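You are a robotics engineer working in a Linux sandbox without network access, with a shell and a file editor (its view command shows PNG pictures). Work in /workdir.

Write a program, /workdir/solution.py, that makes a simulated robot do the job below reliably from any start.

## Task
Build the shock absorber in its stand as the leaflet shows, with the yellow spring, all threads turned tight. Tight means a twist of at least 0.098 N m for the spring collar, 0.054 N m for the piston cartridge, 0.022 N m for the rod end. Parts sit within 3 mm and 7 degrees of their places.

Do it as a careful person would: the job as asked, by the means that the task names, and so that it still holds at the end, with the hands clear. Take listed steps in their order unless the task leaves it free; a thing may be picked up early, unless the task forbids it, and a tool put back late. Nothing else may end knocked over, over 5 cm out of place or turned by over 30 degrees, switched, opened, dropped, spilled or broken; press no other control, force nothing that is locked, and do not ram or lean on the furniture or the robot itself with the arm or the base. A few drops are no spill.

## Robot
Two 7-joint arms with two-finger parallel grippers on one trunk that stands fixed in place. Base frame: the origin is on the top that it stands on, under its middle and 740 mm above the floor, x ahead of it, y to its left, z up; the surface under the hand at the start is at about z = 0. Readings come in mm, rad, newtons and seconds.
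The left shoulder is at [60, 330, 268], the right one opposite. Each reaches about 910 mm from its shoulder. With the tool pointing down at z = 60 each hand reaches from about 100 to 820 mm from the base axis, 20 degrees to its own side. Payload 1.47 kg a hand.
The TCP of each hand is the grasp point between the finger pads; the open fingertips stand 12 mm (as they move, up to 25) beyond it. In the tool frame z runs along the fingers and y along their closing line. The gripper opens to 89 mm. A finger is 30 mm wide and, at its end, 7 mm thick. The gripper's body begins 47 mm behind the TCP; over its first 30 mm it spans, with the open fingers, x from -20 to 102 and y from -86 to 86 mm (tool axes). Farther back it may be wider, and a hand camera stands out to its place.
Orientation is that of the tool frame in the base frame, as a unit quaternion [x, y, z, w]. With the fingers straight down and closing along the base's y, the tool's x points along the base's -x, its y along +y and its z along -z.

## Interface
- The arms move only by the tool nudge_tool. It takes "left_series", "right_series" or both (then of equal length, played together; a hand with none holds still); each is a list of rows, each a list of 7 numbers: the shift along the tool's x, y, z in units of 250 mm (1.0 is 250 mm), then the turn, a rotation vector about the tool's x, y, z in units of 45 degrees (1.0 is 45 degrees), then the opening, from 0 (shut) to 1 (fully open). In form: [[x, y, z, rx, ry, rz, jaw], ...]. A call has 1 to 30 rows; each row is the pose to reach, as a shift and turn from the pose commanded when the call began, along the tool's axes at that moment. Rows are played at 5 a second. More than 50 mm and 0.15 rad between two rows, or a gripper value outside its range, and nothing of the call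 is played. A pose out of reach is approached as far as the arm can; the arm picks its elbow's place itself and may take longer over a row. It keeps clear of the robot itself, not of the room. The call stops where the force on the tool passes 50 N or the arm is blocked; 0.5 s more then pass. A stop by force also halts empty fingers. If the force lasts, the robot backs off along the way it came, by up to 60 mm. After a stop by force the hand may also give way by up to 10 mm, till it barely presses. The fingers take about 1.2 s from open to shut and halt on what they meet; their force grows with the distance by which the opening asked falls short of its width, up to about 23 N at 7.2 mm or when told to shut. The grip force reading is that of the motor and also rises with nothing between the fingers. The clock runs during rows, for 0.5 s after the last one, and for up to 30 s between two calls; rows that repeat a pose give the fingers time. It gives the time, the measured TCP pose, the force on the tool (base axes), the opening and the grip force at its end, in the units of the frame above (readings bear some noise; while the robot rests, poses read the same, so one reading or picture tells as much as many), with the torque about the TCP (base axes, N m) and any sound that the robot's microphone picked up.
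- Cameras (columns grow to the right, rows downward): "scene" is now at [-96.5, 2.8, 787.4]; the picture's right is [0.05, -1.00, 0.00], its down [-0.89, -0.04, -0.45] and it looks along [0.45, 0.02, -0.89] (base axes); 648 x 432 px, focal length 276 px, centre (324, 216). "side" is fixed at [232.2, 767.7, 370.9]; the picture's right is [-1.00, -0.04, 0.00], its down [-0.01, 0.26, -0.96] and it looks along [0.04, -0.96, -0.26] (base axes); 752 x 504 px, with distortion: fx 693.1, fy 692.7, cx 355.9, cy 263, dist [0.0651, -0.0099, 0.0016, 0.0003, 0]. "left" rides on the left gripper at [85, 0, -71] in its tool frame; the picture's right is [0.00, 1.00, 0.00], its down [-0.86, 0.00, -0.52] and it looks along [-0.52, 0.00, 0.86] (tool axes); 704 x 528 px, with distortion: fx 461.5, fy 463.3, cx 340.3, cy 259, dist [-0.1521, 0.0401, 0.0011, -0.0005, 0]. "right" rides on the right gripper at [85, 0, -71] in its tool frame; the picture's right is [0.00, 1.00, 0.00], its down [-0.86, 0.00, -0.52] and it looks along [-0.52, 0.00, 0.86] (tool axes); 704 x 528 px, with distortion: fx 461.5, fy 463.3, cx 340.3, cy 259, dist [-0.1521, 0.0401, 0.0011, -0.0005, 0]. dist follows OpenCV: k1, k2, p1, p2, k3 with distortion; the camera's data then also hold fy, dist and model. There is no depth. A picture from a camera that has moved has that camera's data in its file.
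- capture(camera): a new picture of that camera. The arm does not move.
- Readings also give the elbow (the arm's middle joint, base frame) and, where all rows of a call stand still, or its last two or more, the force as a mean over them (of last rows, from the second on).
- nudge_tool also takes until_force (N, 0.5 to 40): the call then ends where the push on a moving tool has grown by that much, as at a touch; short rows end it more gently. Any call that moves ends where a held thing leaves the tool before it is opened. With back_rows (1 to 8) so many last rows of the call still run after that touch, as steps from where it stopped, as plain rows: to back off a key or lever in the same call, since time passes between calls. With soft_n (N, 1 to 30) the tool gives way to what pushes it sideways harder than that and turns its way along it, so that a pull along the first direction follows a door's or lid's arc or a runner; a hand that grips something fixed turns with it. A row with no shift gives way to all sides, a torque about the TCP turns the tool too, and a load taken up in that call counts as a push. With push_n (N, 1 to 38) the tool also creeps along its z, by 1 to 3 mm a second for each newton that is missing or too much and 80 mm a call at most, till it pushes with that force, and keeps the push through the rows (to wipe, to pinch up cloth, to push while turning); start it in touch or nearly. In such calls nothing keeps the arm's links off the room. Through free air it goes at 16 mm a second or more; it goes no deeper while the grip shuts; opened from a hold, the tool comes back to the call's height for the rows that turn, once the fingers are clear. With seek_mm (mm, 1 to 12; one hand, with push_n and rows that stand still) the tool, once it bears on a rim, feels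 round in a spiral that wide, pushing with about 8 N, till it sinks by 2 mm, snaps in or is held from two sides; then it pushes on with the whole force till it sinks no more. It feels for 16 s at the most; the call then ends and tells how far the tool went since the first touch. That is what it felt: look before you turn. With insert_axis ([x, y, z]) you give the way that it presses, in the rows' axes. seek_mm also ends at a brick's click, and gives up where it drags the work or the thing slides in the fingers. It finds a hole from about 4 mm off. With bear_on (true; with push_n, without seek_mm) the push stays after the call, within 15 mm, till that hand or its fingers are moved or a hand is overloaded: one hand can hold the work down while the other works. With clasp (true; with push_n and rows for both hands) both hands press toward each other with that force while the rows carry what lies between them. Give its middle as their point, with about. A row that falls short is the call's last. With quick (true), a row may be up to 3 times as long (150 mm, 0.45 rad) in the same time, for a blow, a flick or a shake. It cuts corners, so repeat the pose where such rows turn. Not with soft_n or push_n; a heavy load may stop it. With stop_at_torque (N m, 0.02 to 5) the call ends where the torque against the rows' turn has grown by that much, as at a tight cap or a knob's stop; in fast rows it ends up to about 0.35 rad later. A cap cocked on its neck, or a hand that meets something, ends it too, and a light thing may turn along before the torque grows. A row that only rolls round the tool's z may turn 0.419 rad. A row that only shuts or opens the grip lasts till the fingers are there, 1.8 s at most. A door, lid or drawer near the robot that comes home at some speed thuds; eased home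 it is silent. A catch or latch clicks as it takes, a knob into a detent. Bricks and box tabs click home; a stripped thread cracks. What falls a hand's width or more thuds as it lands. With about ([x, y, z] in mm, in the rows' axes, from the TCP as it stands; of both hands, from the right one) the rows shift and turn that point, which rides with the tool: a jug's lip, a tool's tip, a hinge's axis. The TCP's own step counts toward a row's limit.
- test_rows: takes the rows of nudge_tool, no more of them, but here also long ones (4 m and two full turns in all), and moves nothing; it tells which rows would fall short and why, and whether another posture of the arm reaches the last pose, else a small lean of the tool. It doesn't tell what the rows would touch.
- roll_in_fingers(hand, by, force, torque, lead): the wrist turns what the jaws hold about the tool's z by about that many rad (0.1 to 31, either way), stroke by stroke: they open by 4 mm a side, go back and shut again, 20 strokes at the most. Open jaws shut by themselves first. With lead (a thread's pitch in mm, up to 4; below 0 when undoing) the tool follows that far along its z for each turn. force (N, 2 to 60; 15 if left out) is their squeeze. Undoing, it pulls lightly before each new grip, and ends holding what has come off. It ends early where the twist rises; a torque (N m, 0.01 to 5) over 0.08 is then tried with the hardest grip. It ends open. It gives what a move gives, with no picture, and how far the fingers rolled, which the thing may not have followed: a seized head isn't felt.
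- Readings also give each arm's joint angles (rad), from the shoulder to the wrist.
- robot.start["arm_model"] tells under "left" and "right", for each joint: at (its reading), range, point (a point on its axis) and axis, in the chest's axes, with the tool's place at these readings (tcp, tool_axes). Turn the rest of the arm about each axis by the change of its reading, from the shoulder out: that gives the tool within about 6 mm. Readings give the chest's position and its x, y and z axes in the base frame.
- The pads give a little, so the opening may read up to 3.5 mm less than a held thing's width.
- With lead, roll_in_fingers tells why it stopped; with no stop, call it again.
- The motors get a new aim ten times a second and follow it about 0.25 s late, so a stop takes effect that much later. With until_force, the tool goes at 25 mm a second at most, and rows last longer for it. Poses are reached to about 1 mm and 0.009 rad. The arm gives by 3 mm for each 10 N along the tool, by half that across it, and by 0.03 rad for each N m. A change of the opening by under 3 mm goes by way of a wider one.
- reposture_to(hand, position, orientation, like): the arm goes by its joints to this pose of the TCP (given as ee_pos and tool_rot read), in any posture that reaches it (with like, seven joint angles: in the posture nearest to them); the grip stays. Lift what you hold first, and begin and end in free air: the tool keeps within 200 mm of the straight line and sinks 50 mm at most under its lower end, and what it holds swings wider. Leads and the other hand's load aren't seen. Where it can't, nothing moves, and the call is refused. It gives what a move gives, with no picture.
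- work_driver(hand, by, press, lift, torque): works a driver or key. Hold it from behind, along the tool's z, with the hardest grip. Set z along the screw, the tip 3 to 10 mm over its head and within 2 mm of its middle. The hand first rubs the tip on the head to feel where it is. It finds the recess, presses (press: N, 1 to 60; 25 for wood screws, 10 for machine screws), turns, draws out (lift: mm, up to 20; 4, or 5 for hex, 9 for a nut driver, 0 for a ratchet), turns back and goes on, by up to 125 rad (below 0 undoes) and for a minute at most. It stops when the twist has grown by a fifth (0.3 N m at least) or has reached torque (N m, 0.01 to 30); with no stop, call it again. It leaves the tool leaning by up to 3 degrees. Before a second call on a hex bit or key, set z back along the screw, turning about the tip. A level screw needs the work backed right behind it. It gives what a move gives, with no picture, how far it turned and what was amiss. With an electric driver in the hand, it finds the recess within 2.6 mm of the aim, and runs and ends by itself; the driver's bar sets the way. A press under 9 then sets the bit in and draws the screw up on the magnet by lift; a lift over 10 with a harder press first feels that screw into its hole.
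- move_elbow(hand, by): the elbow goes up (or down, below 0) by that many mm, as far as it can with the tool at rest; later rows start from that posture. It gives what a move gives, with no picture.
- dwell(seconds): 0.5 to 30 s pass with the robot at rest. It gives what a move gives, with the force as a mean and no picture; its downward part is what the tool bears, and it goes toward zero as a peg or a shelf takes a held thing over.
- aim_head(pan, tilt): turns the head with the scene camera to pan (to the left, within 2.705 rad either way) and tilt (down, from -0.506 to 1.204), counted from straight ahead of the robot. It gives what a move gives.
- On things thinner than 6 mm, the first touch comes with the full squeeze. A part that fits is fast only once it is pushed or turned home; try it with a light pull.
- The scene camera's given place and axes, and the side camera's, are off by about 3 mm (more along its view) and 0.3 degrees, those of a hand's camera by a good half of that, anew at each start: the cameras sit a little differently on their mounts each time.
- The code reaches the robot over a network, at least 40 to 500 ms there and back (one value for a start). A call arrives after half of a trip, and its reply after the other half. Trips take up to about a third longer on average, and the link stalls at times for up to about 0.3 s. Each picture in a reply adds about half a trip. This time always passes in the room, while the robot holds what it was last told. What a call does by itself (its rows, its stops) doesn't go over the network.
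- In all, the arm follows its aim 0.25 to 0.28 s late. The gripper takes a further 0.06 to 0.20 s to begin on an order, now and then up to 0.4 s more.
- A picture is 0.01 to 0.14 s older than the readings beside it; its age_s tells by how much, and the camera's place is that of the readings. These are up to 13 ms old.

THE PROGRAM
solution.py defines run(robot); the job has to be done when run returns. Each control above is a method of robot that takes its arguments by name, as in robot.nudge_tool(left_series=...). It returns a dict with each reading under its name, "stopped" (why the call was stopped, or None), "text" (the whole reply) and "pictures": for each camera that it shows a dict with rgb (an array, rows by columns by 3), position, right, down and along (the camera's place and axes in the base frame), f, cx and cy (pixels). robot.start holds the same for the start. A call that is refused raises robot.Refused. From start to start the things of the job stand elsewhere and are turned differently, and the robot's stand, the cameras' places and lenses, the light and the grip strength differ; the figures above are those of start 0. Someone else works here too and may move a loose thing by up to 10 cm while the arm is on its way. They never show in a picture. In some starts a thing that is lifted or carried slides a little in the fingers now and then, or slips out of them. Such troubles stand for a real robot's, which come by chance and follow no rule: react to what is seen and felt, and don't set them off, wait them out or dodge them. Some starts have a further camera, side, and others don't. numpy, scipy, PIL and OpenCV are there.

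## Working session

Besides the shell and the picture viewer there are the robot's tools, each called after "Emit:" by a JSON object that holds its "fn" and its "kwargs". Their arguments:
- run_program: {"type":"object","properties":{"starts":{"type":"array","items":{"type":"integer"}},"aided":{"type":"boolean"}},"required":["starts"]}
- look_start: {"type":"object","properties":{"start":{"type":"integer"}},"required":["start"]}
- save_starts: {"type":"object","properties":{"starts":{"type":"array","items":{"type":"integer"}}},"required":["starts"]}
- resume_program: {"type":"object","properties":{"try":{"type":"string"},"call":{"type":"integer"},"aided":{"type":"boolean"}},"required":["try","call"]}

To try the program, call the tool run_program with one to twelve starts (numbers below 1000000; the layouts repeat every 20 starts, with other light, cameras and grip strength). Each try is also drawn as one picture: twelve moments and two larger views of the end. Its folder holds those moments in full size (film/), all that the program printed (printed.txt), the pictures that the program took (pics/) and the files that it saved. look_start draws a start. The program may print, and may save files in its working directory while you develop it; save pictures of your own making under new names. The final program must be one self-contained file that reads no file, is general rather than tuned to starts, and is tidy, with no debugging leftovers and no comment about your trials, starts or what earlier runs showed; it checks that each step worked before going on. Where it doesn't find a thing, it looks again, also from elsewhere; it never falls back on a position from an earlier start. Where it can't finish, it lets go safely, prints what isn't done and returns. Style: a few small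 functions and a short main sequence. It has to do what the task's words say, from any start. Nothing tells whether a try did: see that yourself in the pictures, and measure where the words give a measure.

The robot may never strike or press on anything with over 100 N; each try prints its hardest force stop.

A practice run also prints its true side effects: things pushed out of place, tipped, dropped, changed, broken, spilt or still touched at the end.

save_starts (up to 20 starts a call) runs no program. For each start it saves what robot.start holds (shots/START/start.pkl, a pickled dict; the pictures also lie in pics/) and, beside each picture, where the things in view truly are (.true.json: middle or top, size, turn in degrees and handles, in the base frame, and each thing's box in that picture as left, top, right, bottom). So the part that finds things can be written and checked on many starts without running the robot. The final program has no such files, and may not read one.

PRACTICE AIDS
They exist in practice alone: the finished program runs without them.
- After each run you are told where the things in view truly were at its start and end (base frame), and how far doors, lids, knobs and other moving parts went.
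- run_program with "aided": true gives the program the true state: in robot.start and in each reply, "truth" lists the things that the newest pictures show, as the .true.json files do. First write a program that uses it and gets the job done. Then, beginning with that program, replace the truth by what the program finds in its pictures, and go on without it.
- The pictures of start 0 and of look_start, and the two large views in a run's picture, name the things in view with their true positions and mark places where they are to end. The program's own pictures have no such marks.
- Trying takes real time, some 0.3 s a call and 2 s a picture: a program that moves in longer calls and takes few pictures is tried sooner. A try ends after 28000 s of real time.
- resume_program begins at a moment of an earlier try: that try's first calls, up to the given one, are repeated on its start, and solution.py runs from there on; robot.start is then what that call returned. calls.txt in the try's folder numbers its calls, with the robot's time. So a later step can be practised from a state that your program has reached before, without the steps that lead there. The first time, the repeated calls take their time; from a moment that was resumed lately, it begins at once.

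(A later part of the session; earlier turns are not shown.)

```bash
cd /workdir && cat src/a_geometry.py src/b_arm.py
```

```text
"""Builds the shock absorber in its stand as the leaflet shows.

Lengths are in mm. A pose is a 4 x 4 matrix in the base frame. A part's own z axis points from its foot,
which is its origin, to the end that is up in the finished shock absorber.
"""
from collections import namedtuple
from contextlib import suppress
from functools import cached_property, lru_cache, reduce
from itertools import combinations, islice

import cv2
import numpy as np
from scipy.ndimage import gaussian_filter1d
from scipy.optimize import least_squares
from scipy.spatial.transform import Rotation


class Trouble(Exception):
    """A step did not work out; it may be tried again."""


class NoWay(Trouble):
    """An arm can't get to where it was sent."""


# ---------------------------------------------------------------- geometry

def shift(*xyz):
    pose = np.eye(4)
    pose[:3, 3] = xyz if len(xyz) == 3 else np.hstack(xyz)
    return pose


def turn(axes, *degrees):
    """Turns about the moving axes, e.g. turn("zy", 90, 10)."""
    pose = np.eye(4)
    pose[:3, :3] = Rotation.from_euler(axes.upper(), np.squeeze(degrees), degrees=True).as_matrix()
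    return pose


def swing(rotvec):
    pose = np.eye(4)
    pose[:3, :3] = Rotation.from_rotvec(rotvec).as_matrix()
    return pose


def along(origin, axis):
    """The pose at origin whose z lies along axis, with the least turn from upright."""
    x, y, z = axis / np.linalg.norm(axis)
    bearing = np.degrees(np.arctan2(y, x))
    return shift(origin) @ turn("zyz", bearing, np.degrees(np.arccos(np.clip(z, -1, 1))), -bearing)


def apply(pose, points):
    return np.asarray(points, float) @ pose[:3, :3].T + pose[:3, 3]


def carry(poses, points):
    """The points as each of the poses places them."""
    return points @ poses[:, :3, :3].transpose(0, 2, 1) + poses[:, None, :3, 3]


def angle(a, b):
    return np.degrees(np.arctan2(np.linalg.norm(np.cross(a, b), axis=-1), (a * b).sum(-1)))


def grid(*ranges):
    return np.stack(np.meshgrid(*ranges, indexing="ij"), -1).reshape(-1, len(ranges)).astype(float)


def coordinates(pose, points):
    """The x, y and z of the points as the pose places them."""
    return (pose[:3, :3].copy() @ points.reshape(-1, 3).T + pose[:3, 3:]).reshape(3, *points.shape[:-1])


def outside(*overs):
    """The distance from a solid, from how far points lie beyond each pair of its faces."""
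    return np.sqrt(sum(np.maximum(over, 0) ** 2 for over in overs)) + np.minimum(reduce(np.maximum, overs), 0)


def box(pose, low, high):
    """A solid, as a function that gives the distance of points from it."""
    back, half = inv(pose @ shift(np.add(low, high) / 2)), np.subtract(high, low) / 2
    return lambda points: outside(*[np.abs(values) - size for values, size in zip(coordinates(back, points), half)])


def cylinder(pose, radius, low, high, bore=0.0):
    back = inv(pose @ shift(0, 0, (low + high) / 2))

    def distance(points):
        x, y, z = coordinates(back, points)
        reach = np.sqrt(x * x + y * y)
        return outside(np.maximum(reach - radius, bore - reach) if bore else reach - radius, np.abs(z) - (high - low) / 2)
    return distance


def ball(centre, radius):
    return lambda points: np.sqrt(sum((points[..., k] - centre[k]) ** 2 for k in range(3))) - radius


def gap(solids, points, radii=0.0):
    """The least distance of the points (the last axis but one) from the solids."""
    return reduce(np.minimum, [(solid(points) - radii).min(-1) for solid in solids], np.full(points.shape[:-2], np.inf)[()])


inv = np.linalg.inv
UP = np.array([0.0, 0.0, 1.0])
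DOWN = turn("y", 180)


# ---------------------------------------------------------------- the arms

FULL_OPENING = 89.0
BACK = shift(0, 0, -60)
CAMERA_MOUNT = shift(85.3, 0, -70.7) @ turn("yz", -31.1, 90)


def fingertip(opening):
    """How far the fingertips stand beyond the TCP."""
    return np.interp(opening, [0, 13, 24, 31, 45, 62, 89], [24.2, 25.0, 25.1, 24.7, 23.5, 20.7, 12.0])


def gripper_boxes(opening):
    """The gripper as boxes in the tool frame; the two pads come first."""
    y, z = opening / 2, fingertip(opening)
    finger = [((-15, y, z - 39), (15, y + 7, z)), ((-10, y + 7, z - 39), (10, y + 13, z - 9)),
              ((-15, y - 3, z - 70), (15, y + 21, z - 36)), ((-7, 30, -90), (7, 53 + 0.39 * opening, z - 55))]
    boxes = []
    for (x0, y0, z0), (x1, y1, z1) in finger:
        boxes += [((x0, y0, z0), (x1, y1, z1)), ((x0, -y1, z0), (x1, -y0, z1))]
    return boxes + [((-24, -52, -100), (33, 52, -47)), ((-38, -52, -185), (38, 52, -100)),
                    ((-57, -25, -120), (-24, 25, -80)), ((76, -15, -100), (112, 15, -64)), ((38, -6, -128), (80, 6, -88))]


@lru_cache(None)
def gripper_points(opening):
    """Points on the edges and faces of the gripper, in the tool frame."""
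    points = []
    for index, (low, high) in enumerate(gripper_boxes(opening)):
        step = 6 if index < 4 else 16
        cloud = grid(*[np.linspace(a, b, int(np.ceil((b - a) / step)) + 1) for a, b in zip(low, high)])
        points.append(cloud[(np.isclose(cloud, low) | np.isclose(cloud, high)).any(1)])
    return np.vstack(points)


class Arm:
    """One arm: its readings, its kinematics and its plain moves."""

    def __init__(self, cell, side):
        self.cell, self.side = cell, side
        self.sign = 1 if side == "left" else -1
        model = cell.robot.start["arm_model"][side]
        chest = np.array(cell.reply["chest position"])
        self.zero, self.limits = np.array(model["at"]), np.array(model["range"])
        self.axes, self.pivots = np.array(model["axis"]), np.array(model["point"]) + chest
        self.home = shift(np.array(model["tcp"]) + chest)
        self.home[:3, :3] = np.array(model["tool_axes"]).T
        self.aim = self.pose
        self.opening = min(self.read("grip_width"), FULL_OPENING)
        self.mount, self.mat = CAMERA_MOUNT, None
        self.load = self.hold = self.width = None
        self.rest = shift(340, self.sign * 380, 400) @ turn("z", self.sign * 90) @ DOWN

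    def read(self, name):
        return np.array(self.cell.reply[f"{self.side}_{name}"], float)[()]

    @property
    def pose(self):
        return shift(self.read("ee_pos")) @ swing(Rotation.from_quat(self.read("tool_rot")).as_rotvec())

    @property
    def joints(self):
        return self.read("joint angles")

    def chain(self, joints):
        """For each row of joint angles: the joints' places, their axes and the tool's pose."""
        rot, pos = np.tile(np.eye(3), (len(joints), 1, 1)), np.zeros((len(joints), 3))
        pivots, axes = [], []
        for change, axis, pivot in zip((joints - self.zero).T, self.axes, self.pivots):
            pivots.append(rot @ pivot + pos)
            axes.append(rot @ axis)
            rot = rot @ Rotation.from_rotvec(change[:, None] * axis).as_matrix()
            pos = pivots[-1] - rot @ pivot
        moved = np.tile(np.eye(4), (len(joints), 1, 1))
        moved[:, :3, :3], moved[:, :3, 3] = rot, pos
        return np.stack(pivots, 1), np.stack(axes, 1), moved @ self.home

    def links(self, joints):
        """Balls that cover the links from the upper arm to the wrist: centres and radii."""
        p, _, _ = self.chain(joints)
        spots = [(1, 2, 0.5, 65), (1, 2, 1, 75), (3, 4, 0, 90), (3, 4, 0.3, 75), (3, 4, 0.55, 55),
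                 (3, 4, 0.8, 60), (3, 4, 1, 70), (4, 6, 0.6, 50)]
        return np.stack([p[:, a] + t * (p[:, b] - p[:, a]) for a, b, t, _ in spots], 1), np.array([s[3] for s in spots])

    def strain(self, joints):
        """How awkward postures are, and the slope of that: elbow out of its plane, joints near their ends."""
        weights = np.array([0, 0, 1.0, 0, 0.05, 0, 0.03])
        over = joints - np.clip(joints, self.limits[:, 0] + 0.3, self.limits[:, 1] - 0.3)
        return (weights * joints ** 2 + 12 * over ** 2).sum(-1), 2 * (weights * joints + 12 * over)

    def refine(self, poses, joints, ease=0.25, rounds=40):
        """Joint angles near the given ones that reach the poses, and whether they do."""
        for count in range(rounds):
            pivots, axes, tool = self.chain(joints)
            twist = Rotation.from_matrix(poses[:, :3, :3] @ tool[:, :3, :3].transpose(0, 2, 1)).as_rotvec()
            miss = np.hstack([(poses - tool)[:, :3, 3] / 300, twist])
            jac = np.concatenate([np.cross(axes, tool[:, None, :3, 3] - pivots) / 300, axes], 2)
            relax = -np.clip(ease * self.strain(joints)[1], -0.15, 0.15) * (count < rounds - 6)
            rest = miss - np.einsum("nj,njk->nk", relax, jac)
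            step = relax + (jac @ np.linalg.solve(jac.transpose(0, 2, 1) @ jac + 2e-3 * np.eye(6), rest[..., None]))[..., 0]
            step /= np.maximum(1, np.abs(step).max(1, keepdims=True) / 0.5)
            joints = np.clip(joints + step, self.limits[:, 0] + 0.03, self.limits[:, 1] - 0.03)
        return joints, np.linalg.norm(miss, axis=1) < 0.004

    def postures(self, poses):
        """The easiest posture for each pose, and its strain (infinite out of reach, or close across the robot's chest)."""
        poses = np.reshape(poses, (-1, 4, 4))
        wrist = (poses @ [0, 0, -245, 1])[:, :3] - self.pivots[0]
        seeds = np.tile([0, -0.3, 0, 2.3, 0, 1.1, 0], (3, len(poses), 1))
        seeds[:, :, 0] = -self.sign * np.arctan2(wrist[:, 1], wrist[:, 0])
        seeds[:, :, 6] = [[-2], [0], [2]]
        joints, reached = self.refine(np.tile(poses, (3, 1, 1)), seeds.reshape(-1, 7))
        x, y, _ = self.chain(joints)[0][:, 4].T
        reached &= (x > 145) | (self.sign * y > -5)
        strain = np.where(reached, self.strain(joints)[0], np.inf).reshape(3, -1)
        best = strain.argmin(0)
        return joints.reshape(3, -1, 7)[best, np.arange(len(poses))], strain.min(0)

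    def slide(self, pose, step=45.0, **options):
        """Moves the tool along a straight line; tells whether it got to the end without a stop."""
        change = inv(self.aim) @ pose
        way, twist = change[:3, 3], Rotation.from_matrix(change[:3, :3]).as_rotvec()
        count = int(np.clip(max(np.linalg.norm(way) / step, np.linalg.norm(twist) / 0.14) + 0.999, 1, 29))
        rows = [[*(way * k / count / 250), *(twist * k / count / (np.pi / 4)), float(self.opening / FULL_OPENING)]
                for k in [*range(1, count + 1), count]]
        reply = self.cell.call("nudge_tool", **{self.side + "_series": np.array(rows).tolist()}, **options)
        free = not reply["stopped"] and np.linalg.norm((self.pose - pose)[:3, 3]) < 6
        self.aim = pose if free and "push_n" not in options else self.pose
        return free

    def settle(self, pose, within=0.5, tries=6):
        """Corrects the aim till the measured place, across the tool, is that near to the pose."""
        for _ in range(tries):
            miss = (pose - self.pose)[:3, 3]
            deep = miss @ pose[:3, 2]
            if np.linalg.norm(miss - deep * pose[:3, 2]) < within and abs(deep) < 2 * within:
                return
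            self.slide(shift(0.7 * miss) @ self.aim, until_force=8)

    def grip(self, opening):
        """Sets the fingers; gives the width that they reach."""
        self.opening = min(opening, FULL_OPENING)
        self.slide(self.aim)
        return float(self.read("grip_width"))

    def solids(self):
        """The room that the arm and its hand take up."""
        centres, radii = self.links(self.joints[None])
        return list(map(ball, centres[0], radii)) + [box(self.pose, *corners) for corners in gripper_boxes(self.opening)]

    def room(self, joints, solids):
        """How far the arm, the hand and its load stay from the solids in these postures."""
        points = gripper_points(round(self.opening))[::2]
        if self.load:
            points = np.vstack([points, apply(self.hold, self.load.cloud)])
        points = carry(self.chain(joints)[2], points)
        return np.minimum(gap(solids + self.cell.shoulders, points), gap(solids, *self.links(joints)) - 10)

    def stations(self, pose):
        """Poses and postures: here, drawn back, raised, at rest; then the same, in reverse order, for the given pose."""
        def chain_from(end, joints):
            poses = np.array([end, end @ BACK, shift(0, 0, max(30, 260 - end[2, 3])) @ end])
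            eased, reached = self.refine(poses, np.tile(joints, (3, 1)))
            resting = np.append(rest[:6], joints[6])
            return [(end, joints), *zip(poses[1:][reached[1:]], eased[1:][reached[1:]]), (self.chain(resting[None])[2][0], resting)]

        (rest, goal), strain = self.postures([self.rest, pose])
        if np.isinf(strain[1]):
            raise NoWay(f"the {self.side} arm does not reach there")
        return chain_from(self.pose, self.joints) + chain_from(pose, goal)[::-1]

    def routes(self, pose):
        """The ways to the pose that keep clear of everything, as lists of stations, the shortest first."""
        @lru_cache(None)
        def clear(a, b):
            count = int(np.abs(joints[b] - joints[a])[:6].max() / 0.04 + abs(joints[b, 6] - joints[a, 6]) / 0.2) + 4
            return self.room(np.linspace(joints[a], joints[b], count), solids).min() > min(needed[a], needed[b])

        stations, solids = self.stations(pose), self.cell.solids(self)
        joints, last = np.array([posture for _, posture in stations]), len(stations) - 1
        needed = self.room(joints, solids) - 3
        needed = np.append(min(needed[0], 15), needed[1:].clip(0, 15))
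        for count in range(last):
            for way in combinations(range(1, last), count):
                if all(clear(a, b) for a, b in zip((0, *way), (*way, last))):
                    yield [stations[k] for k in (*way, last)]

    def swing_to(self, pose, joints):
        """Goes there by the joints; tells whether the robot did so."""
        with suppress(NoWay):
            self.cell.call("reposture_to", hand=self.side, position=pose[:3, 3].tolist(), like=joints.tolist(),
                           orientation=Rotation.from_matrix(pose[:3, :3]).as_quat().tolist())
        arrived = np.linalg.norm((self.pose - pose)[:3, 3]) < 8 and np.abs(self.pose - pose)[:3, :3].max() < 0.05
        self.aim = pose if arrived else self.pose
        return arrived

    def go(self, pose):
        """Takes the tool to the pose through free air."""
        for attempt in range(4):
            route = next(islice(self.routes(pose), 2 * attempt, None), None)
            if route is None:
                break
            if all(self.swing_to(*station) for station in route):
                return
        raise NoWay(f"the {self.side} arm found no way to its place")

    def park(self):
        if np.abs(self.aim - self.rest).max() > 0.1:
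            self.go(self.rest)
```

```bash
cd /workdir && cat src/c_view.py src/d_fit.py src/d_parts.py
```

```text
# ---------------------------------------------------------------- pictures

class View:
    """A picture and the camera that took it."""

    def __init__(self, picture, arm=None):
        self.picture = picture["rgb"]
        self.focal = np.array([picture["f"], picture.get("fy", picture["f"])])
        self.centre = np.array([picture["cx"], picture["cy"]])
        self.dist = np.array(picture.get("dist", np.zeros(5)), float)
        self.arm = arm
        if arm:
            self.tool, self.opening = arm.pose, float(arm.read("grip_width"))
            self.fingers = self.outline(apply(self.tool, grid(*zip(*b))) for b in gripper_boxes(self.opening)[:6])
            self.other_hand = arm.cell.other(arm).solids()
        else:
            self.given = shift(picture["position"])
            self.given[:3, :3] = np.transpose([picture["right"], picture["down"], picture["along"]])
            self.fingers = self.outline([])

    @property
    def rgb(self):
        return np.float32(self.picture)

    @property
    def pose(self):
        return self.tool @ self.arm.mount if self.arm else self.given

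    def project(self, points, pose=None):
        pose = self.pose if pose is None else pose
        p = (points - pose[:3, 3]) @ pose[:3, :3]
        x, y = np.moveaxis(np.clip(p[..., :2] / np.maximum(p[..., 2:], 1), -1.5, 1.5), -1, 0)
        k1, k2, p1, p2, k3 = self.dist
        r = x * x + y * y
        bend = 1 + r * (k1 + r * (k2 + r * k3))
        flat = [x * bend + 2 * p1 * x * y + p2 * (r + 2 * x * x), y * bend + 2 * p2 * x * y + p1 * (r + 2 * y * y)]
        return np.stack(flat, -1) * self.focal + self.centre

    def rays(self, pixels):
        matrix = np.array([[self.focal[0], 0, self.centre[0]], [0, self.focal[1], self.centre[1]], [0, 0, 1]])
        flat = cv2.undistortPoints(np.reshape(pixels, (-1, 1, 2)).astype(float), matrix, self.dist)[:, 0]
        rays = np.c_[flat, np.ones(len(flat))] @ self.pose[:3, :3].T
        return rays / np.linalg.norm(rays, axis=1, keepdims=True)

    def on_level(self, pixels, height):
        """Where the pixels' rays meet the level plane at that height."""
        rays, eye = self.rays(pixels), self.pose[:3, 3]
        return eye + rays * ((height - eye[2]) / np.minimum(rays[:, 2], -0.02))[:, None]

    def outline(self, clouds):
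        """A mask of the pixels that the convex hulls of the point clouds cover."""
        mask = np.zeros(self.picture.shape[:2], np.uint8)
        for cloud in clouds:
            cv2.fillConvexPoly(mask, cv2.convexHull(np.int32(self.project(cloud) * 8)), 1, shift=3)
        return mask.astype(np.float32)

    def sample(self, image, points):
        """The image's values at the points; NaN outside of the picture."""
        return read_pixels(image, self.project(points))

    def sees(self, points, solids):
        """Which of the points lie in the picture, hidden neither by a hand nor by the solids."""
        seen = self.sample(self.fingers, points) == 0
        ways = self.pose[:3, 3] - points
        lengths = np.linalg.norm(ways, axis=1)
        middle = points.mean(0)
        sight = np.linspace(middle, self.pose[:3, 3], 60)
        reach = np.linalg.norm(points - middle, axis=1).max() + 5
        near = [solid for solid in [*solids, *self.other_hand] if solid(sight).min() < reach]
        gone, pending = np.full(len(points), 0.5), np.flatnonzero(seen)
        while near and len(pending):
            room = gap(near, (points + ways * (gone / lengths)[:, None])[pending, None])
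            seen[pending[room < -0.1]] = False
            gone[pending] += np.maximum(room, 0.5 + 0.04 * gone[pending])
            pending = pending[seen[pending] & (gone[pending] < lengths[pending])]
        return seen

    @lru_cache(6)
    def slopes(self):
        return image_slopes(np.log(self.rgb + 25))

    def on_mat(self):
        """A mask of the pixels that show the board."""
        rows, columns = [range(2, size, 4) for size in self.fingers.shape]
        spots = apply(inv(self.arm.cell.board), self.on_level(grid(rows, columns)[:, ::-1], BOARD_TOP))
        return cv2.resize(np.float32((np.abs(spots[:, :2]) < (97, 237)).all(1)).reshape(len(rows), -1), self.fingers.shape[::-1])

    @lru_cache(22)
    def colour(self, name):
        """How well each pixel shows that colour, judged against the colour of the board's mat; NaN on the fingers."""
        red, green, blue = cv2.split(np.log((cv2.GaussianBlur(self.rgb, (0, 0), 0.7) + 6) / np.float32(self.arm.mat + 6)))
        ruddy, sunny = red - green, green - blue
        if name == "red":
            shown = ramp(ruddy - np.maximum(sunny, 0), 0.4, 0.8)
        elif name == "blue":
            shown = ramp(ruddy, -0.2, -0.4) * ramp(sunny, -0.15, -0.3)
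        elif name == "gold":
            shown = ramp(sunny, 0.5, 0.7) * ramp(ruddy, 0.15, 0.25) * ramp(ruddy, 0.7, 0.5)
        elif name == "yellow":
            shown = filled(np.uint8((sunny - 1.3 * ruddy > 0.22) & (ruddy > 0) & (green > -1.6)), 30)
        else:
            odd = ramp(sunny, 0.22, 0.15) * np.maximum(1 - self.on_mat(), ramp(ruddy + sunny, 0.05, 0.12))
            dark = ramp(green + 0.8 * sunny.clip(0, 0.3), -0.45, -0.7)
            plain = ramp(ruddy, 0.45, 0.35) * ramp(ruddy, -0.3, -0.2) * ramp(sunny, -0.25, -0.15)
            shown = np.maximum(odd * (1 - dark), 0.7 * dark) if name == "pale" else np.maximum(dark, odd * ramp(green, 0.8, -0.3))
            shown = cv2.morphologyEx(plain * shown, cv2.MORPH_OPEN, np.ones((3, 3)))
        return np.where(cv2.dilate(self.fingers, np.ones((7, 7))) > 0, np.nan, shown)


def ramp(values, zero, one):
    return np.clip((values - zero) / (one - zero), 0, 1)


def filled(mask, radius):
    """The mask with the gaps closed into which no disc of that radius fits."""
    free = cv2.distanceTransform(np.pad(1 - mask, radius + 2, constant_values=1), cv2.DIST_L2, cv2.DIST_MASK_PRECISE) > radius
    depth = cv2.distanceTransform(np.uint8(~free), cv2.DIST_L2, cv2.DIST_MASK_PRECISE)
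    return np.clip(depth - radius + 0.5, 0, 1)[radius + 2:-radius - 2, radius + 2:-radius - 2]


def read_pixels(image, pixels):
    flat = np.float32(pixels).reshape(-1, 2)
    padded = np.resize(flat, (len(flat) // 1000 + 1, 1000, 2))
    values = cv2.remap(image, padded, None, cv2.INTER_LINEAR, borderValue=[np.nan] * 4)
    return values.reshape(-1, *image.shape[2:])[:len(flat)].reshape(*pixels.shape[:-1], *image.shape[2:])


def image_slopes(image):
    """How fast each channel changes from column to column, and from row to row."""
    soft = cv2.GaussianBlur(image, (0, 0), 0.6)
    return [np.atleast_3d(cv2.Scharr(soft, cv2.CV_32F, *way) / 32) for way in ((1, 0), (0, 1))]


def warmth(rgb):
    """High on the wooden top, low on the board's mat and on paper, whatever the brightness."""
    soft = cv2.GaussianBlur(rgb, (0, 0), 0.8) + 4
    return np.log(soft[..., 0] / soft[..., 2])


def level_pose(x, y, degrees):
    return shift(x, y, 0) @ turn("z", degrees)


def find_outline(views, inner, outer, guess, spans, steps):
    """The level pose (x, y, turn) at which the points inner look cool and the points outer look like wood."""
    maps = [np.where(view.fingers > 0, np.nan, warmth(view.rgb)) for view in views]
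    points = np.stack([inner, outer])
    best = np.array(guess, float)
    for step in steps:
        trials = best + grid(*[np.arange(-s, s + 1e-6, d) for s, d in zip(spans, step)])
        scores = []
        for chunk in np.array_split(trials, len(trials) // 400 + 1):
            turned = np.einsum("nij,abj->nabi", Rotation.from_euler("z", chunk[:, 2:], degrees=True).as_matrix(), points)
            turned[..., :2] += chunk[:, None, None, :2]
            steps_up = [np.diff(view.sample(image, turned), axis=1)[:, 0] for view, image in zip(views, maps)]
            scores.append(np.nan_to_num(np.clip(steps_up, -0.7, 0.7)).mean((0, 2)))
        scores = np.hstack(scores)
        best, spans = trials[scores.argmax()], np.array(step) * 1.5
    return best, scores.max()


def find_board(view):
    """The board's pose (its middle, on the top) from a picture of the whole top."""
    def rim(grow):
        x, y = 96 + grow, 236 + grow
        return np.vstack([grid([-x, x], np.linspace(-220, 220, 23), [BOARD_TOP]), grid(np.linspace(-80, 80, 12), [-y, y], [BOARD_TOP])])
    rough, _ = find_outline([view], rim(-14), rim(18), (330, 0, 0), (220, 300, 30), [(14, 14, 5)])
    best, score = find_outline([view], rim(-4), rim(4), rough, (15, 15, 5), [(3, 3, 1), (0.7, 0.7, 0.2)])
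    return level_pose(*best) if score > 0.2 else None


def leaflet_point(across, up):
    return np.stack(np.broadcast_arrays(up * np.cos(LEAFLET_SLOPE), across, up * np.sin(LEAFLET_SLOPE)), -1)


def find_leaflet(views, guess, spans):
    """The leaflet's pose (the middle of its lower edge), within the spans (x, y, turn) of the guess."""
    def rim(grow):
        ups = np.linspace(15, 150, 10)
        return np.vstack([leaflet_point(np.linspace(-195, 195, 24), -grow),
                          leaflet_point(210 + grow, ups), leaflet_point(-210 - grow, ups)])
    start = (*guess[:2, 3], np.degrees(np.arctan2(guess[1, 0], guess[0, 0])))
    rough, _ = find_outline(views, rim(-12), rim(12), start, spans, [(10, 10, 3)])
    best, score = find_outline(views, rim(-4), rim(5), rough, (15, 15, 4), [(3, 3, 1), (1, 1, 0.3)])
    return level_pose(*best) if score > 0.2 / len(views) else None


BOARD_TOP = 9.0
LEAFLET_SLOPE = np.radians(54)



# ---------------------------------------------------------------- fitting shapes to pictures

Piece = namedtuple("Piece", "radius low high bore frame", defaults=(0.0, np.eye(4)))


def circle(radius, height):
    """Points on a level circle, and its tangents there."""
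    angles = np.linspace(0, 2 * np.pi, int(4 * radius) + 6, endpoint=False)
    cos, sin = np.cos(angles), np.sin(angles)
    return np.c_[radius * cos, radius * sin, height + 0 * cos], np.c_[-sin, cos, 0 * cos]


def line(start, end):
    way = np.subtract(end, start)
    count = int(np.linalg.norm(way) / 1.3) + 1
    return start + np.outer((np.arange(count) + 0.5) / count, way), np.tile(way / np.linalg.norm(way), (count, 1))


def joined(curves):
    return [np.vstack(column) for column in zip(*curves)]


class Shape:
    """A rigid thing made of round pieces."""

    def __init__(self, pieces):
        self.pieces = pieces

    def solids(self, pose):
        return [cylinder(pose @ piece.frame, *piece[:4]) for piece in self.pieces]

    def contour(self, eye):
        """The rims and side lines that an eye at that place may see: points and tangents."""
        curves = []
        for radius, low, high, bore, frame in self.pieces:
            x, y, _ = apply(inv(frame), eye)
            own = [circle(r, z) for r in (radius, bore) if r for z in (low, high)]
            for side in np.arctan2(y, x) + np.array([-1, 1]) * np.arccos(min(radius / np.hypot(x, y), 1)):
                own.append(line(*grid([radius * np.cos(side)], [radius * np.sin(side)], [low, high])))
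            curves += [(apply(frame, points), tangents @ frame[:3, :3].T) for points, tangents in own]
        return joined(curves)

    def slopes(self, view, pose):
        return view.slopes()


def edge_profiles(shape, pose, view, frame, others, reach):
    """Across each visible point of the contour: where edges lie (in half pixels), and how far it moves with the shape."""
    points, tangents = shape.contour(apply(inv(pose), view.pose[:3, 3]))
    points, tangents = apply(pose, points), tangents @ pose[:3, :3].T
    pixels = view.project(points)
    ahead = view.project(points + tangents) - pixels
    length = np.linalg.norm(ahead, axis=1)
    keep = view.sees(points, [*shape.solids(pose), *others]) & (length > 0.15 * length.max())
    points, pixels, ahead = points[keep], pixels[keep], ahead[keep] / length[keep, None]
    across = ahead[:, ::-1] * [-1, 1]
    axes = frame[:3, :3].T
    moves = [0.1 * axis for axis in axes] + [np.radians(0.1) * np.cross(axis, points - frame[:3, 3]) for axis in axes]
    gains = np.stack([20 * ((view.project(points + move) - pixels) * across).sum(1) for move in moves], 1)

    spots = pixels[:, None] + np.arange(-reach, reach + 1)[:, None] / 2 * across[:, None]
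    spots = spots + np.array([-1.2, 0, 1.2])[:, None, None, None] * ahead[:, None]
    dx, dy = [np.nan_to_num(read_pixels(slope, spots)).mean(0) for slope in shape.slopes(view, pose)]
    steep, sideways = [np.sqrt(((dx * way[:, 0, None, None] + dy * way[:, 1, None, None]) ** 2).mean(-1)) for way in (across, ahead)]
    peak = (steep > np.roll(steep, 1, 1)) & (steep >= np.roll(steep, -1, 1)) & (steep > 2 * sideways)
    peak[:, [0, -1]] = False
    return peak * steep ** 2 / (steep ** 2 + 0.03 ** 2), gains


def climb(edges, gains, changes, prior, widths):
    """Pulls each trial change of pose onto the nearest edges; gives the best one and the share of the contour on edges."""
    ticks = np.arange(edges.shape[1]) - edges.shape[1] // 2
    rows = np.arange(len(edges))
    for width in widths:
        mass, moment = [gaussian_filter1d(e, width, mode="constant") * width * 2.5 for e in (edges, edges * ticks)]
        for _ in range(3):
            moved = changes @ gains.T
            columns = np.clip(np.rint(moved).astype(int), ticks[0], ticks[-1]) - ticks[0]
            weights = np.minimum(mass[rows, columns], 1)
            aims = moment[rows, columns] / (mass[rows, columns] + 1e-6) + moved - ticks[columns]
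            pulls = weights[:, None] * gains.T / (4 * width) ** 2
            changes = np.linalg.solve(pulls @ gains + np.diag(prior[1]), pulls @ aims[..., None] + (prior[0] * prior[1])[:, None])[..., 0]
    best = np.argmax(weights.sum(1) - 2 * ((changes - prior[0]) ** 2 @ prior[1]))
    return changes[best], weights[best].mean()


def fit(shape, pose, views, frame, spread, others=()):
    """The pose near the given one at which the shape's contour lies on edges, and the share of it that does.

    spread tells how far off the pose may be, along and about the axes of the frame (mm and degrees).
    """
    spread, total = np.maximum(spread, 1e-3), np.zeros(6)
    for trials, reach, widths in [(60, 48, (5, 3, 2)), (1, 10, (2, 1.5))]:
        edges, gains = joined(edge_profiles(shape, pose, view, frame, others, reach) for view in views)
        if len(edges) < 20:
            return pose, 0.0
        changes = np.random.default_rng(0).normal(size=(trials, 6)) * spread * (np.arange(trials) > 0)[:, None]
        change, share = climb(edges, gains, changes, (-total, spread ** -2.0), widths)
        motion = frame @ shift(change[:3]) @ swing(np.radians(change[3:])) @ inv(frame)
        pose, frame, total = motion @ pose, motion @ frame, total + change
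    return pose, share


# ---------------------------------------------------------------- the parts

Grasp = namedtuple("Grasp", "tool width cost")
ANY_SPIN = range(0, 360, 15)


def surface(pieces):
    return np.vstack([apply(piece.frame, circle(piece.radius, z)[0][::3]) for piece in pieces
                      for z in np.linspace(piece.low, piece.high, int((piece.high - piece.low) / 8) + 2)])


class Part(Shape):
    """A part of the shock absorber; its pose is None while it is not known.

    bands: where along its axis the fingers may take it. gate: the height of its foot where it meets a close fit.
    seat: that height once it is built in. play: how far above its seat its thread begins. torque: what that needs.
    """

    def __init__(self, name, colour, pieces, bands, gate, seat, play=0.0, torque=0.0, painted=slice(None)):
        super().__init__(pieces)
        self.name, self.colour, self.bands = name, colour, bands
        self.gate, self.seat, self.play, self.torque = gate, seat, play, torque
        self.round = all(np.allclose(piece.frame, np.eye(4)) for piece in pieces)
        self.pose = self.height = None
        self.spin, self.tight = 0.0, False
        self.cloud, self.paint = surface(pieces), surface(pieces[painted])
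        self.length = self.cloud[:, 2].max()

    @property
    def place(self):
        """Its pose on the shock absorber's axis."""
        return shift(0, 0, self.height) @ turn("z", self.spin)

    @property
    def done(self):
        return self.height is not None and abs(self.height - self.seat) < (1.5 * self.tight if self.torque else 2.5)

    def solids(self, pose=None):
        return super().solids(self.pose if pose is None else pose)

    @cached_property
    def grasps(self):
        """The ways to hold it: the tool's pose in the part's frame, the width held and how poor the hold is."""
        grasps = []
        for low, high, width, spins in self.bands:
            band = grid([0], [0], np.linspace(low, high, 30))
            hand = [box(np.eye(4), *corners) for corners in gripper_boxes(width + 1.5)]
            for pitch, x, z in grid(range(-165, 181, 15), [0, -6, 6, -11, 11], [8, 14, 18.5, 20.7, 22.4, 23.7]):
                tool = shift(0, 0, (low + high) / 2) @ turn("y", pitch) @ DOWN @ shift(-x, 0, -z)
                on_pad = apply(inv(tool), band)
                held = (high - low) * np.mean((np.abs(on_pad[:, 0]) < 14.5) & (np.abs(on_pad[:, 2] - 5.3) < 19.3))
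                cost = max(8 - held, 0) / 3 + abs(x) / 10 + abs(z - 14) / 25 + max(z - 22.4, 0) / 2
                tools = [turn("z", spin) @ tool for spin in spins]
                if held > 2.6 and gap(hand, apply(inv(tools[0]), self.cloud)) > 0:
                    grasps.append([Grasp(tool, width, cost) for tool in tools])
        return grasps


class Spring(Part):
    """Its outline is that of its coils with the gaps between them filled in."""

    def contour(self, eye):
        points, tangents = super().contour(eye)
        side_shows = ((eye - points) * points)[:, :2].sum(1) > 0
        end_shows = (eye - points)[:, 2] * (points[:, 2] - self.length / 2) > 0
        keep = (side_shows != end_shows) | (tangents[:, 2] != 0)
        return points[keep], tangents[keep]

    def slopes(self, view, pose):
        return image_slopes(0.5 * np.nan_to_num(view.colour(self.colour)))


def make_parts():
    crosswise = turn("y", 90)
    return [
        Part("shock body", "red", [Piece(6, -3.35, 3.35, 0, shift(0, 0, 6.6) @ crosswise), Piece(11.7, 15.5, 25.6), Piece(9.1, 25.6, 76, 7.9)],
             [(15.5, 25.6, 23.4, ANY_SPIN), (56, 76, 18.2, ANY_SPIN)], gate=32, seat=13, painted=slice(2)),
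        Part("spring collar", "blue", [Piece(14.2, 0.15, 7.85, 9.9)], [(0.5, 7.5, 28.2, ANY_SPIN)], gate=89, seat=39, play=3, torque=0.098),
        Part("piston cartridge", "gold", [Piece(7.45, 0.6, 3.5), Piece(1.9, 3.5, 12), Piece(7.4, 12, 15.9), Piece(9.9, 15.9, 27.9), Piece(1.9, 27.9, 66.6)],
             [(16.5, 27.5, 19.8, ANY_SPIN)], gate=89, seat=73, play=3, torque=0.054, painted=slice(3, 4)),
        Part("bump stop", "pale", [Piece(6.9, 0.4, 9.6, 2.25)], [(0.5, 9.5, 13.8, ANY_SPIN)], gate=140, seat=101),
        Spring("yellow spring", "yellow", [Piece(12.55, 1, 77)], [(52, 78, 26, ANY_SPIN), (0, 26, 26, ANY_SPIN)], gate=101, seat=47),
        Part("spring cup", "dark", [Piece(10.75, 0.8, 4.7, 2.3), Piece(13.9, 4.7, 10.6, 2.3)],
             [(4.7, 10.6, 27.8, ANY_SPIN), (0.8, 4.7, 21.5, ANY_SPIN)], gate=140, seat=121),
        Part("rod end", "dark", [Piece(5.3, 0.3, 12.1, 2.5), Piece(7.25, -3.45, 3.45, 2.9, shift(0, 0, 18.1) @ crosswise)],
             [(14, 22, 14.5, [0, 180]), (1, 11, 10.6, [90, 270]), (1, 11, 10.6, [0, 180])], gate=140, seat=132, play=5, torque=0.022),
    ]
```

```bash
cd /workdir && cat src/e_cell.py src/f_find.py
```

```text
# ---------------------------------------------------------------- the work place

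WALL = -655.0
STAND_TOP = 31.5
STAND_PLACE = shift(-30, 0, 0)
LABEL = grid([-86], np.linspace(-42, 42, 7), [BOARD_TOP])
PEGS = [(-45, 110, 7.5, 23), (-45, -110, 12.5, 21), (40, -110, 10, 18), (40, -185, 14, 88), (35.5, 110, 2, 13), (35.5, 185, 2, 13)]


def viewpoint(target, distance, bearing, slope):
    """The tool pose from which the hand's camera looks at the target, that many degrees downward."""
    tool = turn("zy", bearing, slope - 59) @ DOWN
    camera = tool @ CAMERA_MOUNT
    return shift(target - distance * camera[:3, 2] - camera[:3, 3]) @ tool


def upright(x, y, radius, height):
    return cylinder(shift(x, y, 0), radius, 0, height)


class Cell:
    """The robot, and what it knows of the things around it."""

    def __init__(self, robot):
        self.robot, self.reply = robot, robot.start
        self.arms = []
        self.arms += [Arm(self, "left"), Arm(self, "right")]
        self.parts = make_parts()
        self.board = self.stand = self.leaflet = self.axis = None
        self.tried = []
        self.shoulders = [solid for arm in self.arms for solid in
                          (upright(*arm.pivots[0, :2], 58, 330), upright(*arm.pivots[0, :2], 66, 25))]

    def call(self, name, **arguments):
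        try:
            self.reply = {**self.reply, **getattr(self.robot, name)(**arguments)}
        except self.robot.Refused as refusal:
            raise NoWay(f"{name} was refused: {refusal}")
        for arm in self.arms:
            if arm.load:
                arm.load.pose = arm.pose @ arm.hold
                if arm.read("grip_width") < 2:
                    part, arm.load, arm.aim = arm.load, None, arm.pose
                    part.pose = None
                    raise Trouble(f"the {part.name} slipped out of the fingers")
        return self.reply

    def other(self, arm):
        return self.arms[arm is self.arms[0]]

    def fixtures(self):
        """The solids that stay where they are; until they have been seen, all the room just above the top."""
        top, wall = (200, -590) if self.board is None else (0, self.board[1, 3] + WALL)
        pole = shift(-5, 0, 110) @ turn("y", -14)
        solids = [lambda points: np.minimum(points[..., 2] - top, points[..., 1] - wall),
                  upright(5, 0, 52, 40), box(np.eye(4), (-30, -28, 0), (35, 28, 112)), box(np.eye(4), (0, -28, 78), (78, 28, 112)),
                  cylinder(pole, 20, 0, 100), cylinder(pole, 45, 100, 700)]
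        if self.board is not None:
            solids += [box(self.board, (-100, -240, 0), (100, 240, BOARD_TOP)),
                       box(self.stand, (-35, -45, 0), (35, 45, STAND_TOP)), box(self.stand, (-41, -51, 0), (41, 51, 16)),
                       box(self.leaflet @ turn("y", -np.degrees(LEAFLET_SLOPE)), (0, -212, -150), (330, 212, 0))]
            solids += [upright(*apply(self.board, (x, y, 0))[:2], radius, height) for x, y, radius, height in PEGS]
        return solids

    def things(self, but=()):
        """The solids of the parts whose places are known."""
        return [solid for part in self.parts if part.pose is not None and part not in but for solid in part.solids()]

    def solids(self, arm, but=()):
        """All that the arm has to keep clear of."""
        return self.fixtures() + self.things([arm.load, *but]) + self.other(arm).solids()

    @property
    def built(self):
        return [part for part in self.parts if part.height is not None]

    @property
    def mouth(self):
        """The height of the top of what stands so far."""
        return max([STAND_TOP] + [part.height + part.pieces[-1].high for part in self.built])

    def lowest(self, part, tool, width):
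        """How low the part's foot can be brought on the stand, with the hand at that pose in the part's frame."""
        tool = turn("z", np.degrees(np.arctan2(tool[0, 1], tool[1, 1]))) @ tool
        hand = [box(tool, *corners) for corners in gripper_boxes(width)]
        points = np.vstack([grid([-30, 0, 30], [-40, 0, 40], [STAND_TOP])] + [apply(other.place, other.cloud) for other in self.built if other is not part])
        heights = np.arange(part.seat + part.play, self.mouth + 3, 2)
        blocked = gap(hand, points - heights[:, None, None] * UP) < 0.4
        return heights[blocked].max() + 2 if blocked.any() else heights[0]

    def capture(self, arm):
        return View(self.call("capture", camera=arm.side)["pictures"][arm.side], arm)

    def look(self, arm, target, distance, bearing, slope):
        """A view of the target from as near to the wished viewpoint as the arm can get, or None."""
        changes = grid([0, 50], [0, 20, -20, 40, -40], [0, -15, 15], [0, 0.2])
        changes = changes[np.argsort(np.abs(changes) @ [1 / 50, 1 / 25, 1 / 14, 6])]
        poses = [viewpoint(target + aside * distance * np.array([0.7, -0.7 * arm.sign, 0]), distance + farther,
                           bearing + swung, slope + steeper) for farther, swung, steeper, aside in changes]
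        for chunk in np.array_split(np.array(poses), [1, 12]):
            joints, strain = arm.postures(chunk)
            for pose in chunk[(strain < 2) & (arm.room(joints, self.solids(arm)) > 25)]:
                with suppress(NoWay):
                    arm.go(pose)
                    arm.slide(pose)
                    return self.capture(arm)
        return None

    def watch(self, arm, points, count, slopes, but=()):
        """Views of the points from so many different sides, chosen to show as many of them as can be."""
        options, points = grid([190, 250], range(0, 360, 15), slopes), points[::len(points) // 50 + 1]
        poses = np.array([viewpoint(points.mean(0), *option) for option in options])
        cameras = poses @ arm.mount
        joints, strain = arm.postures(poses)
        sights = points[:, None] + np.geomspace(0.01, 0.9, 30)[:, None] * (cameras[:, None, None, :3, 3] - points[:, None])
        hidden = (gap(self.solids(arm, but), sights) < 0).mean(1)
        costs = np.where(arm.room(joints, self.solids(arm)) > 18, strain + 5 * hidden + options[:, 0] / 100, np.inf)
        costs += np.abs(joints - arm.joints).max(1) / 10
        views = []
        for _ in range(count + 6):
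            best = costs.argmin()
            if len(views) == count or not np.isfinite(costs[best]):
                break
            costs[best] = np.inf
            with suppress(NoWay):
                arm.go(poses[best])
                arm.slide(poses[best])
                views.append(self.capture(arm))
                costs += 4 * np.maximum(0, 1 - angle(cameras[:, :3, 2], cameras[best, :3, 2]) / 60)
        return views


def close_views(cell, points, slopes, but):
    """Three or more views of the points, by the nearer hand or else by both."""
    views = []
    for arm in sorted(cell.arms, key=lambda arm: np.linalg.norm(arm.pose[:3, 3] - points[0])):
        if len(views) < 3:
            cell.other(arm).park()
            arm.grip(FULL_OPENING)
            views += cell.watch(arm, points, 3, slopes, but)
    if len(views) < 2:
        raise NoWay("no hand can get near enough for a close look")
    return views


def find_fixtures(cell):
    """Finds the board and the leaflet with the head's camera."""
    for arm in cell.arms:
        arm.park()
    for pan, tilt in [(0, 1.1), (0.3, 1.0), (-0.3, 1.0), (0, 0.8)]:
        cell.call("aim_head", pan=pan, tilt=tilt)
        view = View(cell.call("capture", camera="scene")["pictures"]["scene"])
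        board = find_board(view)
        leaflet = None if board is None else find_leaflet([view], board @ shift(200, 0, 0), (90, 200, 30))
        if leaflet is not None:
            cell.board, cell.stand, cell.leaflet = board, board @ STAND_PLACE, leaflet
            return
    raise Trouble("the board and the leaflet are not to be seen")


def circle_label(cell, arm):
    """Views of the board's label from all round."""
    label = apply(cell.board, LABEL.mean(0))
    views = [cell.look(arm, label, 240, arm.sign * bearing, slope) for bearing, slope in [(-10, 55), (65, 62), (140, 75), (215, 72)]]
    return [view for view in views if view]


def sweep(cell, arm, wider=0):
    """Views of all that lies on the arm's side of the top, and in its middle."""
    x, y = cell.board[:2, 3]
    spots = [(0, 180, 260, 65), (-130, 20, 180, 78), (-130, 180, 110, 75), (70, 190, 30, 72), (70, 20, 5, 65)]
    if wider:
        spots += [(0, 60, 40, 50), (-60, 100, 200, 50), (-130, 180 + wider, 150, 60), (0, 180 + wider, 90, 60), (130, 180 + wider, 45, 60)]
    cell.other(arm).park()
    arm.grip(FULL_OPENING)
    views = [cell.look(arm, np.array([max(x + ahead, 130), y + arm.sign * aside, 0]), 350, arm.sign * bearing, slope)
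             for ahead, aside, bearing, slope in spots]
    return [view for view in views if view]


def from_above(view, spot, half):
    """The board around the spot as it looks from straight above, at 4 pixels to the mm."""
    ticks = np.arange(-half, half, 0.25)
    return np.nan_to_num(view.sample(view.rgb[..., 1].copy(), spot + grid(ticks, ticks, [0]))).reshape(len(ticks), -1)


def calibrate(cell, views):
    """Finds how the hands' cameras sit on their mounts, so that all views agree on the letters of the label."""
    spots, sightings = apply(cell.board, LABEL), []
    for index, spot in enumerate(spots):
        seeing = [view for view in views if view.sees(spot + grid([-9, 7], [-9, 9], [1]), cell.fixtures()).all()]
        seeing.sort(key=lambda view: np.linalg.norm(view.pose[:3, 3] - spot - [0, 0, 200]))
        for view in seeing:
            match = cv2.matchTemplate(from_above(view, spot, 15), from_above(seeing[0], spot, 7), cv2.TM_CCOEFF_NORMED)
            _, likeness, _, (y, x) = cv2.minMaxLoc(cv2.resize(match, None, fx=5, fy=5, interpolation=cv2.INTER_CUBIC))
            if likeness > 0.8:
                sightings.append((view, index, view.project(spot + [(x - 2) / 20 - 8, (y - 2) / 20 - 8, 0])))

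    def misses(values):
        for arm, error in zip(cell.arms, values[:12].reshape(2, 6)):
            arm.mount = CAMERA_MOUNT @ shift(error[:3]) @ swing(error[3:] / 250)
        places = spots + np.c_[values[12:].reshape(-1, 2), np.zeros(len(spots))]
        return np.hstack([view.project(places[index]) - pixel for view, index, pixel in sightings] + [np.tile([0.15, 0.15, 0.05, 0.2, 0.2, 0.2], 2) * values[:12], 0.01 * values[12:]])

    values = np.zeros(12 + 2 * len(spots))
    for loss in ("soft_l1", "cauchy"):
        values = least_squares(misses, values, loss=loss, f_scale=0.5).x
    misses(values)
    return len(sightings)


class StandTop(Shape):
    """The edges of the stand's top and of the recess in it."""

    def contour(self, eye):
        sides = [line((x * 35, -38, STAND_TOP), (x * 35, 38, STAND_TOP)) for x in (-1, 1)]
        ends = [line((-28, y * 45, STAND_TOP), (28, y * 45, STAND_TOP)) for y in (-1, 1)]
        return joined([(points[::3], tangents[::3]) for points, tangents in sides + ends] + [circle(12.5, STAND_TOP)])


def mat_colour(cell, views):
    spots = apply(cell.board, grid(np.linspace(-70, 80, 12), np.r_[-220:-70:15, 80:230:15], [BOARD_TOP]))
    return np.nanmedian(np.vstack([view.sample(view.rgb, spots)[view.sample(view.fingers, spots) == 0] for view in views]), axis=0)


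def get_ready(cell):
    """Finds the fixtures, calibrates the hands' cameras and gives views of the whole work place."""
    find_fixtures(cell)
    views = []
    for arm in cell.arms:
        views += circle_label(cell, arm) + sweep(cell, arm)
        arm.park()
    for spread in (6, 3):
        cell.stand, share = fit(StandTop([]), cell.stand, views, cell.stand, [spread, spread, 0, 0, 0, 1.5])
        cell.board = cell.stand @ inv(STAND_PLACE)
        if spread > 3:
            calibrate(cell, views)
    cell.axis = cell.stand
    leaflet = find_leaflet(views, cell.leaflet, (20, 20, 3))
    cell.leaflet = cell.leaflet if leaflet is None else leaflet
    for arm in cell.arms:
        arm.mat = mat_colour(cell, [view for view in views if view.arm is arm])
    return views


# ---------------------------------------------------------------- finding the parts

def stand_out(cell, view, part):
    """How well each pixel is the middle of a patch that has the part's colour and about its size."""
    depth = np.linalg.norm(view.on_level(view.centre, 15)[0] - view.pose[:3, 3])
    size = np.ptp(part.paint, axis=0).max() * view.focal[0] / min(depth, 450)
    colour = view.colour(part.colour)
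    if part.colour in ("pale", "dark"):
        holders = [(x, y, radius + 3, BOARD_TOP, height + 1) for x, y, radius, height in PEGS] + [(-30, 0, 14, STAND_TOP, STAND_TOP)]
        stand, top = [view.outline([apply(cell.stand, grid([-x, x], [-y, y], z))]) for x, y, z in
                      [(42, 52, [BOARD_TOP, STAND_TOP]), (34, 44, [STAND_TOP])]]
        colour = colour * (1 - stand + top) * (1 - view.outline(apply(cell.board @ shift(x, y, 0), surface([Piece(*sizes)])) for x, y, *sizes in holders))
    inner, outer = [cv2.blur(np.nan_to_num(colour), (int(width) | 1,) * 2) for width in (0.5 * min(size, 60), 2.4 * size)]
    return inner - outer + 0 * colour


def likely_spots(cell, part, views, middle, half, count):
    """The places around the middle at which most views show the part's colour."""
    size = np.ptp(part.paint, axis=0)
    step = size[:2].min() / 3.5
    spots = grid(*[np.arange(m - h, m + h, step) for m, h in zip(middle, half)], np.arange(4, part.length + STAND_TOP, 1.5 * step))
    maps = [stand_out(cell, view, part) for view in views]
    votes = (np.array([view.sample(image, chunk) for view, image in zip(views, maps)]) for chunk in np.array_split(spots, len(spots) // 20000 + 1))
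    scores = np.hstack([np.nansum(vote, 0) / (np.isfinite(vote).sum(0) + 1.5) for vote in votes])
    order = np.argsort(-scores)[:6000]
    spots = spots[order[scores[order] > 0.1]]
    spots = spots[gap(cell.fixtures() + cell.shoulders + cell.things(but=[part]), spots[:, None]) > 2]
    found = []
    while len(spots) and len(found) < count:
        found.append(spots[0])
        spots = spots[np.linalg.norm(spots - spots[0], axis=1) > 0.8 * size.max() + 12]
    return found


def contrast(part, poses, views, ground, blur=1.5):
    """For each pose: how much more of the part's colour lies just inside its outline than just outside.

    A pose in which it does not rest on the ground gets less.
    """
    points = carry(poses, part.paint[::len(part.paint) // 90 + 1])
    ways = circle(1.7, 0)[0][:, :2] / 1.7
    steps = []
    for view in views:
        pixels = np.float32(view.project(points))
        outline = np.take_along_axis(pixels, (pixels @ np.float32(ways.T)).argmax(1)[..., None], 1)
        offsets = np.array([-2, -0.8, 0.8, 2])[:, None, None, None] * blur * ways * view.focal / np.linalg.norm(view.pose[:3, 3] - points[0, 0])
        shown = read_pixels(view.colour(part.colour), outline + offsets)
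        steps.append(shown[:2].mean(0) - shown[2:].mean(0))
    share = np.nansum(steps, (0, 2)) / (np.isfinite(steps).sum((0, 2)) + 0.3 * np.isnan(steps).sum((0, 2)))
    return share - 0.03 * (np.abs(gap(ground, carry(poses, part.cloud[::2]))).clip(1.5, 15) - 1.5)


def trial_poses(part, spot, views, ground):
    """Some different poses in which the part fits the patch of colour at the spot, and their contrasts."""
    rng = np.random.default_rng(0)
    middle = shift(0, 0, np.ptp(part.paint[:, 2]) / 2 + part.paint[:, 2].min())
    ways = np.vstack([grid([0, 45, 90, 135], [0, 180], [0]), grid(range(0, 360, 45), [35, 90, 145], [0])])
    poses = np.array([shift(spot) @ turn("zyz", *way) for way in ways])
    freedom = np.where(ways[:, 1:2] % 180 == 0, [0, 0, 0.3], 0.3)[:, None]
    for scale in np.geomspace(1, 0.1, 12):
        noise = rng.normal(size=(2, len(ways), 20, 3)) * scale * (np.arange(20) > 0)[:, None]
        moves = np.tile(np.eye(4), (len(ways), 20, 1, 1))
        moves[..., :3, :3] = Rotation.from_rotvec((noise[0] * freedom).reshape(-1, 3)).as_matrix().reshape(-1, 20, 3, 3)
        moves[..., :3, 3] = noise[1] * (np.ptp(part.paint, axis=0) + 10) / 6
        trials = poses[:, None] @ moves
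        scores = contrast(part, trials.reshape(-1, 4, 4) @ inv(middle), views, ground, 1 + 2.5 * scale).reshape(len(ways), -1)
        poses = trials[np.arange(len(ways)), scores.argmax(1)]
    chosen = []
    for score, pose in sorted(zip(scores.max(1), poses @ inv(middle)), key=lambda pair: -pair[0] - 0.05 * (abs(pair[1][2, 2]) > 0.999)):
        if all(angle(pose[:3, 2], other[:3, 2]) > 25 or not (part.round or abs(pose[:3, 0] @ other[:3, 0]) > 0.9) for _, other in chosen):
            chosen.append((score, pose))
    return chosen[:5]


def fit_resting(part, pose, views, others, slack=1.0):
    """Fits the part to the views; if it is all but upright or upside down, it is taken to be just that."""
    middle = shift(0, 0, part.paint[:, 2].mean())
    spin = 0 if part.round else 8 * slack
    if abs(pose[2, 2]) < 0.9999:
        pose, share = fit(part, pose, views, pose @ middle, [1.2 * slack] * 3 + [5 * slack] * 2 + [spin], others)
    if abs(pose[2, 2]) > np.cos(np.radians(6)):
        level = along(np.zeros(3), np.sign(pose[2, 2]) * pose[:3, 2])
        pose = shift((pose @ middle)[:3, 3]) @ inv(level) @ shift(-(pose @ middle)[:3, 3]) @ pose
        pose, share = fit(part, pose, views, pose @ middle, [1.2 * slack] * 3 + [0, 0, spin], others)
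    return pose, share


def judge(part, pose, views, others):
    """The pose fitted to the views, after how well it agrees with them."""
    pose, share = fit_resting(part, pose, views, others)
    return share + contrast(part, pose[None], views, others)[0], pose


def search(cell, part, views, middle, half):
    """Where the views show the like of the part within half of the middle: scores and poses, the best first."""
    others = cell.fixtures() + cell.shoulders + cell.things(but=[part])
    finds = []
    for spot in likely_spots(cell, part, views, middle, half, 5):
        seeing = [view for view in views if view.sees(spot + grid([-5, 5], [-5, 5], [4]), others).mean() > 0.7]
        seeing = sorted(seeing, key=lambda view: np.linalg.norm(view.pose[:3, 3] - spot))[:5]
        if len(seeing) > 1:
            trials = trial_poses(part, spot, seeing, [solid for solid in others if solid(spot) < part.length + 30])
            judged = [judge(part, pose, seeing, others) for score, pose in trials if score > max(0.1, trials[0][0] - 0.25)]
            finds += sorted(judged, key=lambda find: -find[0])[:1]
    return sorted(finds, key=lambda find: -find[0])


def survey(cell, part, views, wider=0):
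    """The poses anywhere on the top in which the part may lie, the most likely first."""
    finds = search(cell, part, views, cell.stand[:2, 3], np.add((260, 370), wider))
    print("survey", part.name, [(round(s, 2), p[:3, 3].round().tolist()) for s, p in finds])  # DEV
    poses = []
    for score, pose in finds:
        if score > 0.5 and all(np.linalg.norm((pose - other) @ [0, 0, part.length / 2, 1]) > 20 for other in poses):
            poses.append(pose)
    return poses


def find_parts(cell, views):
    for part in cell.parts:
        part.pose = next(iter(survey(cell, part, views)), None)


def look_closely(cell, part, guess):
    """The part's pose from close views of the guess, or None if they don't show it."""
    part.pose, finds = guess, []
    with suppress(NoWay):
        views = close_views(cell, apply(guess, part.cloud), (35, 50, 65), but=[part])
        finds = search(cell, part, views, apply(guess, part.paint).mean(0)[:2], (25, 25))
    print("close", part.name, [(round(s, 2), p[:3, 3].round(1).tolist(), round(angle(p[:3, 2], UP))) for s, p in finds[:1]], [round(s, 2) for s, p in finds[1:]], true(cell, part))  # DEV
    if not finds or finds[0][0] < 0.95:
        return None
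    pose = finds[0][1]
    return shift(0, 0, np.clip(-gap(cell.fixtures(), apply(pose, part.cloud)), 0, 1)) @ pose


def locate(cell, part):
    """Finds the part where it was last seen, or else in new views of the top."""
    def guesses():
        if part.pose is not None:
            yield part.pose
        for wider in (0, 120):
            yield from survey(cell, part, [view for arm in cell.arms for view in sweep(cell, arm, wider)], wider)[:3]

    for guess in guesses():
        part.pose = look_closely(cell, part, guess)
        if part.pose is not None:
            return
    raise Trouble(f"the {part.name} is not to be seen")
```

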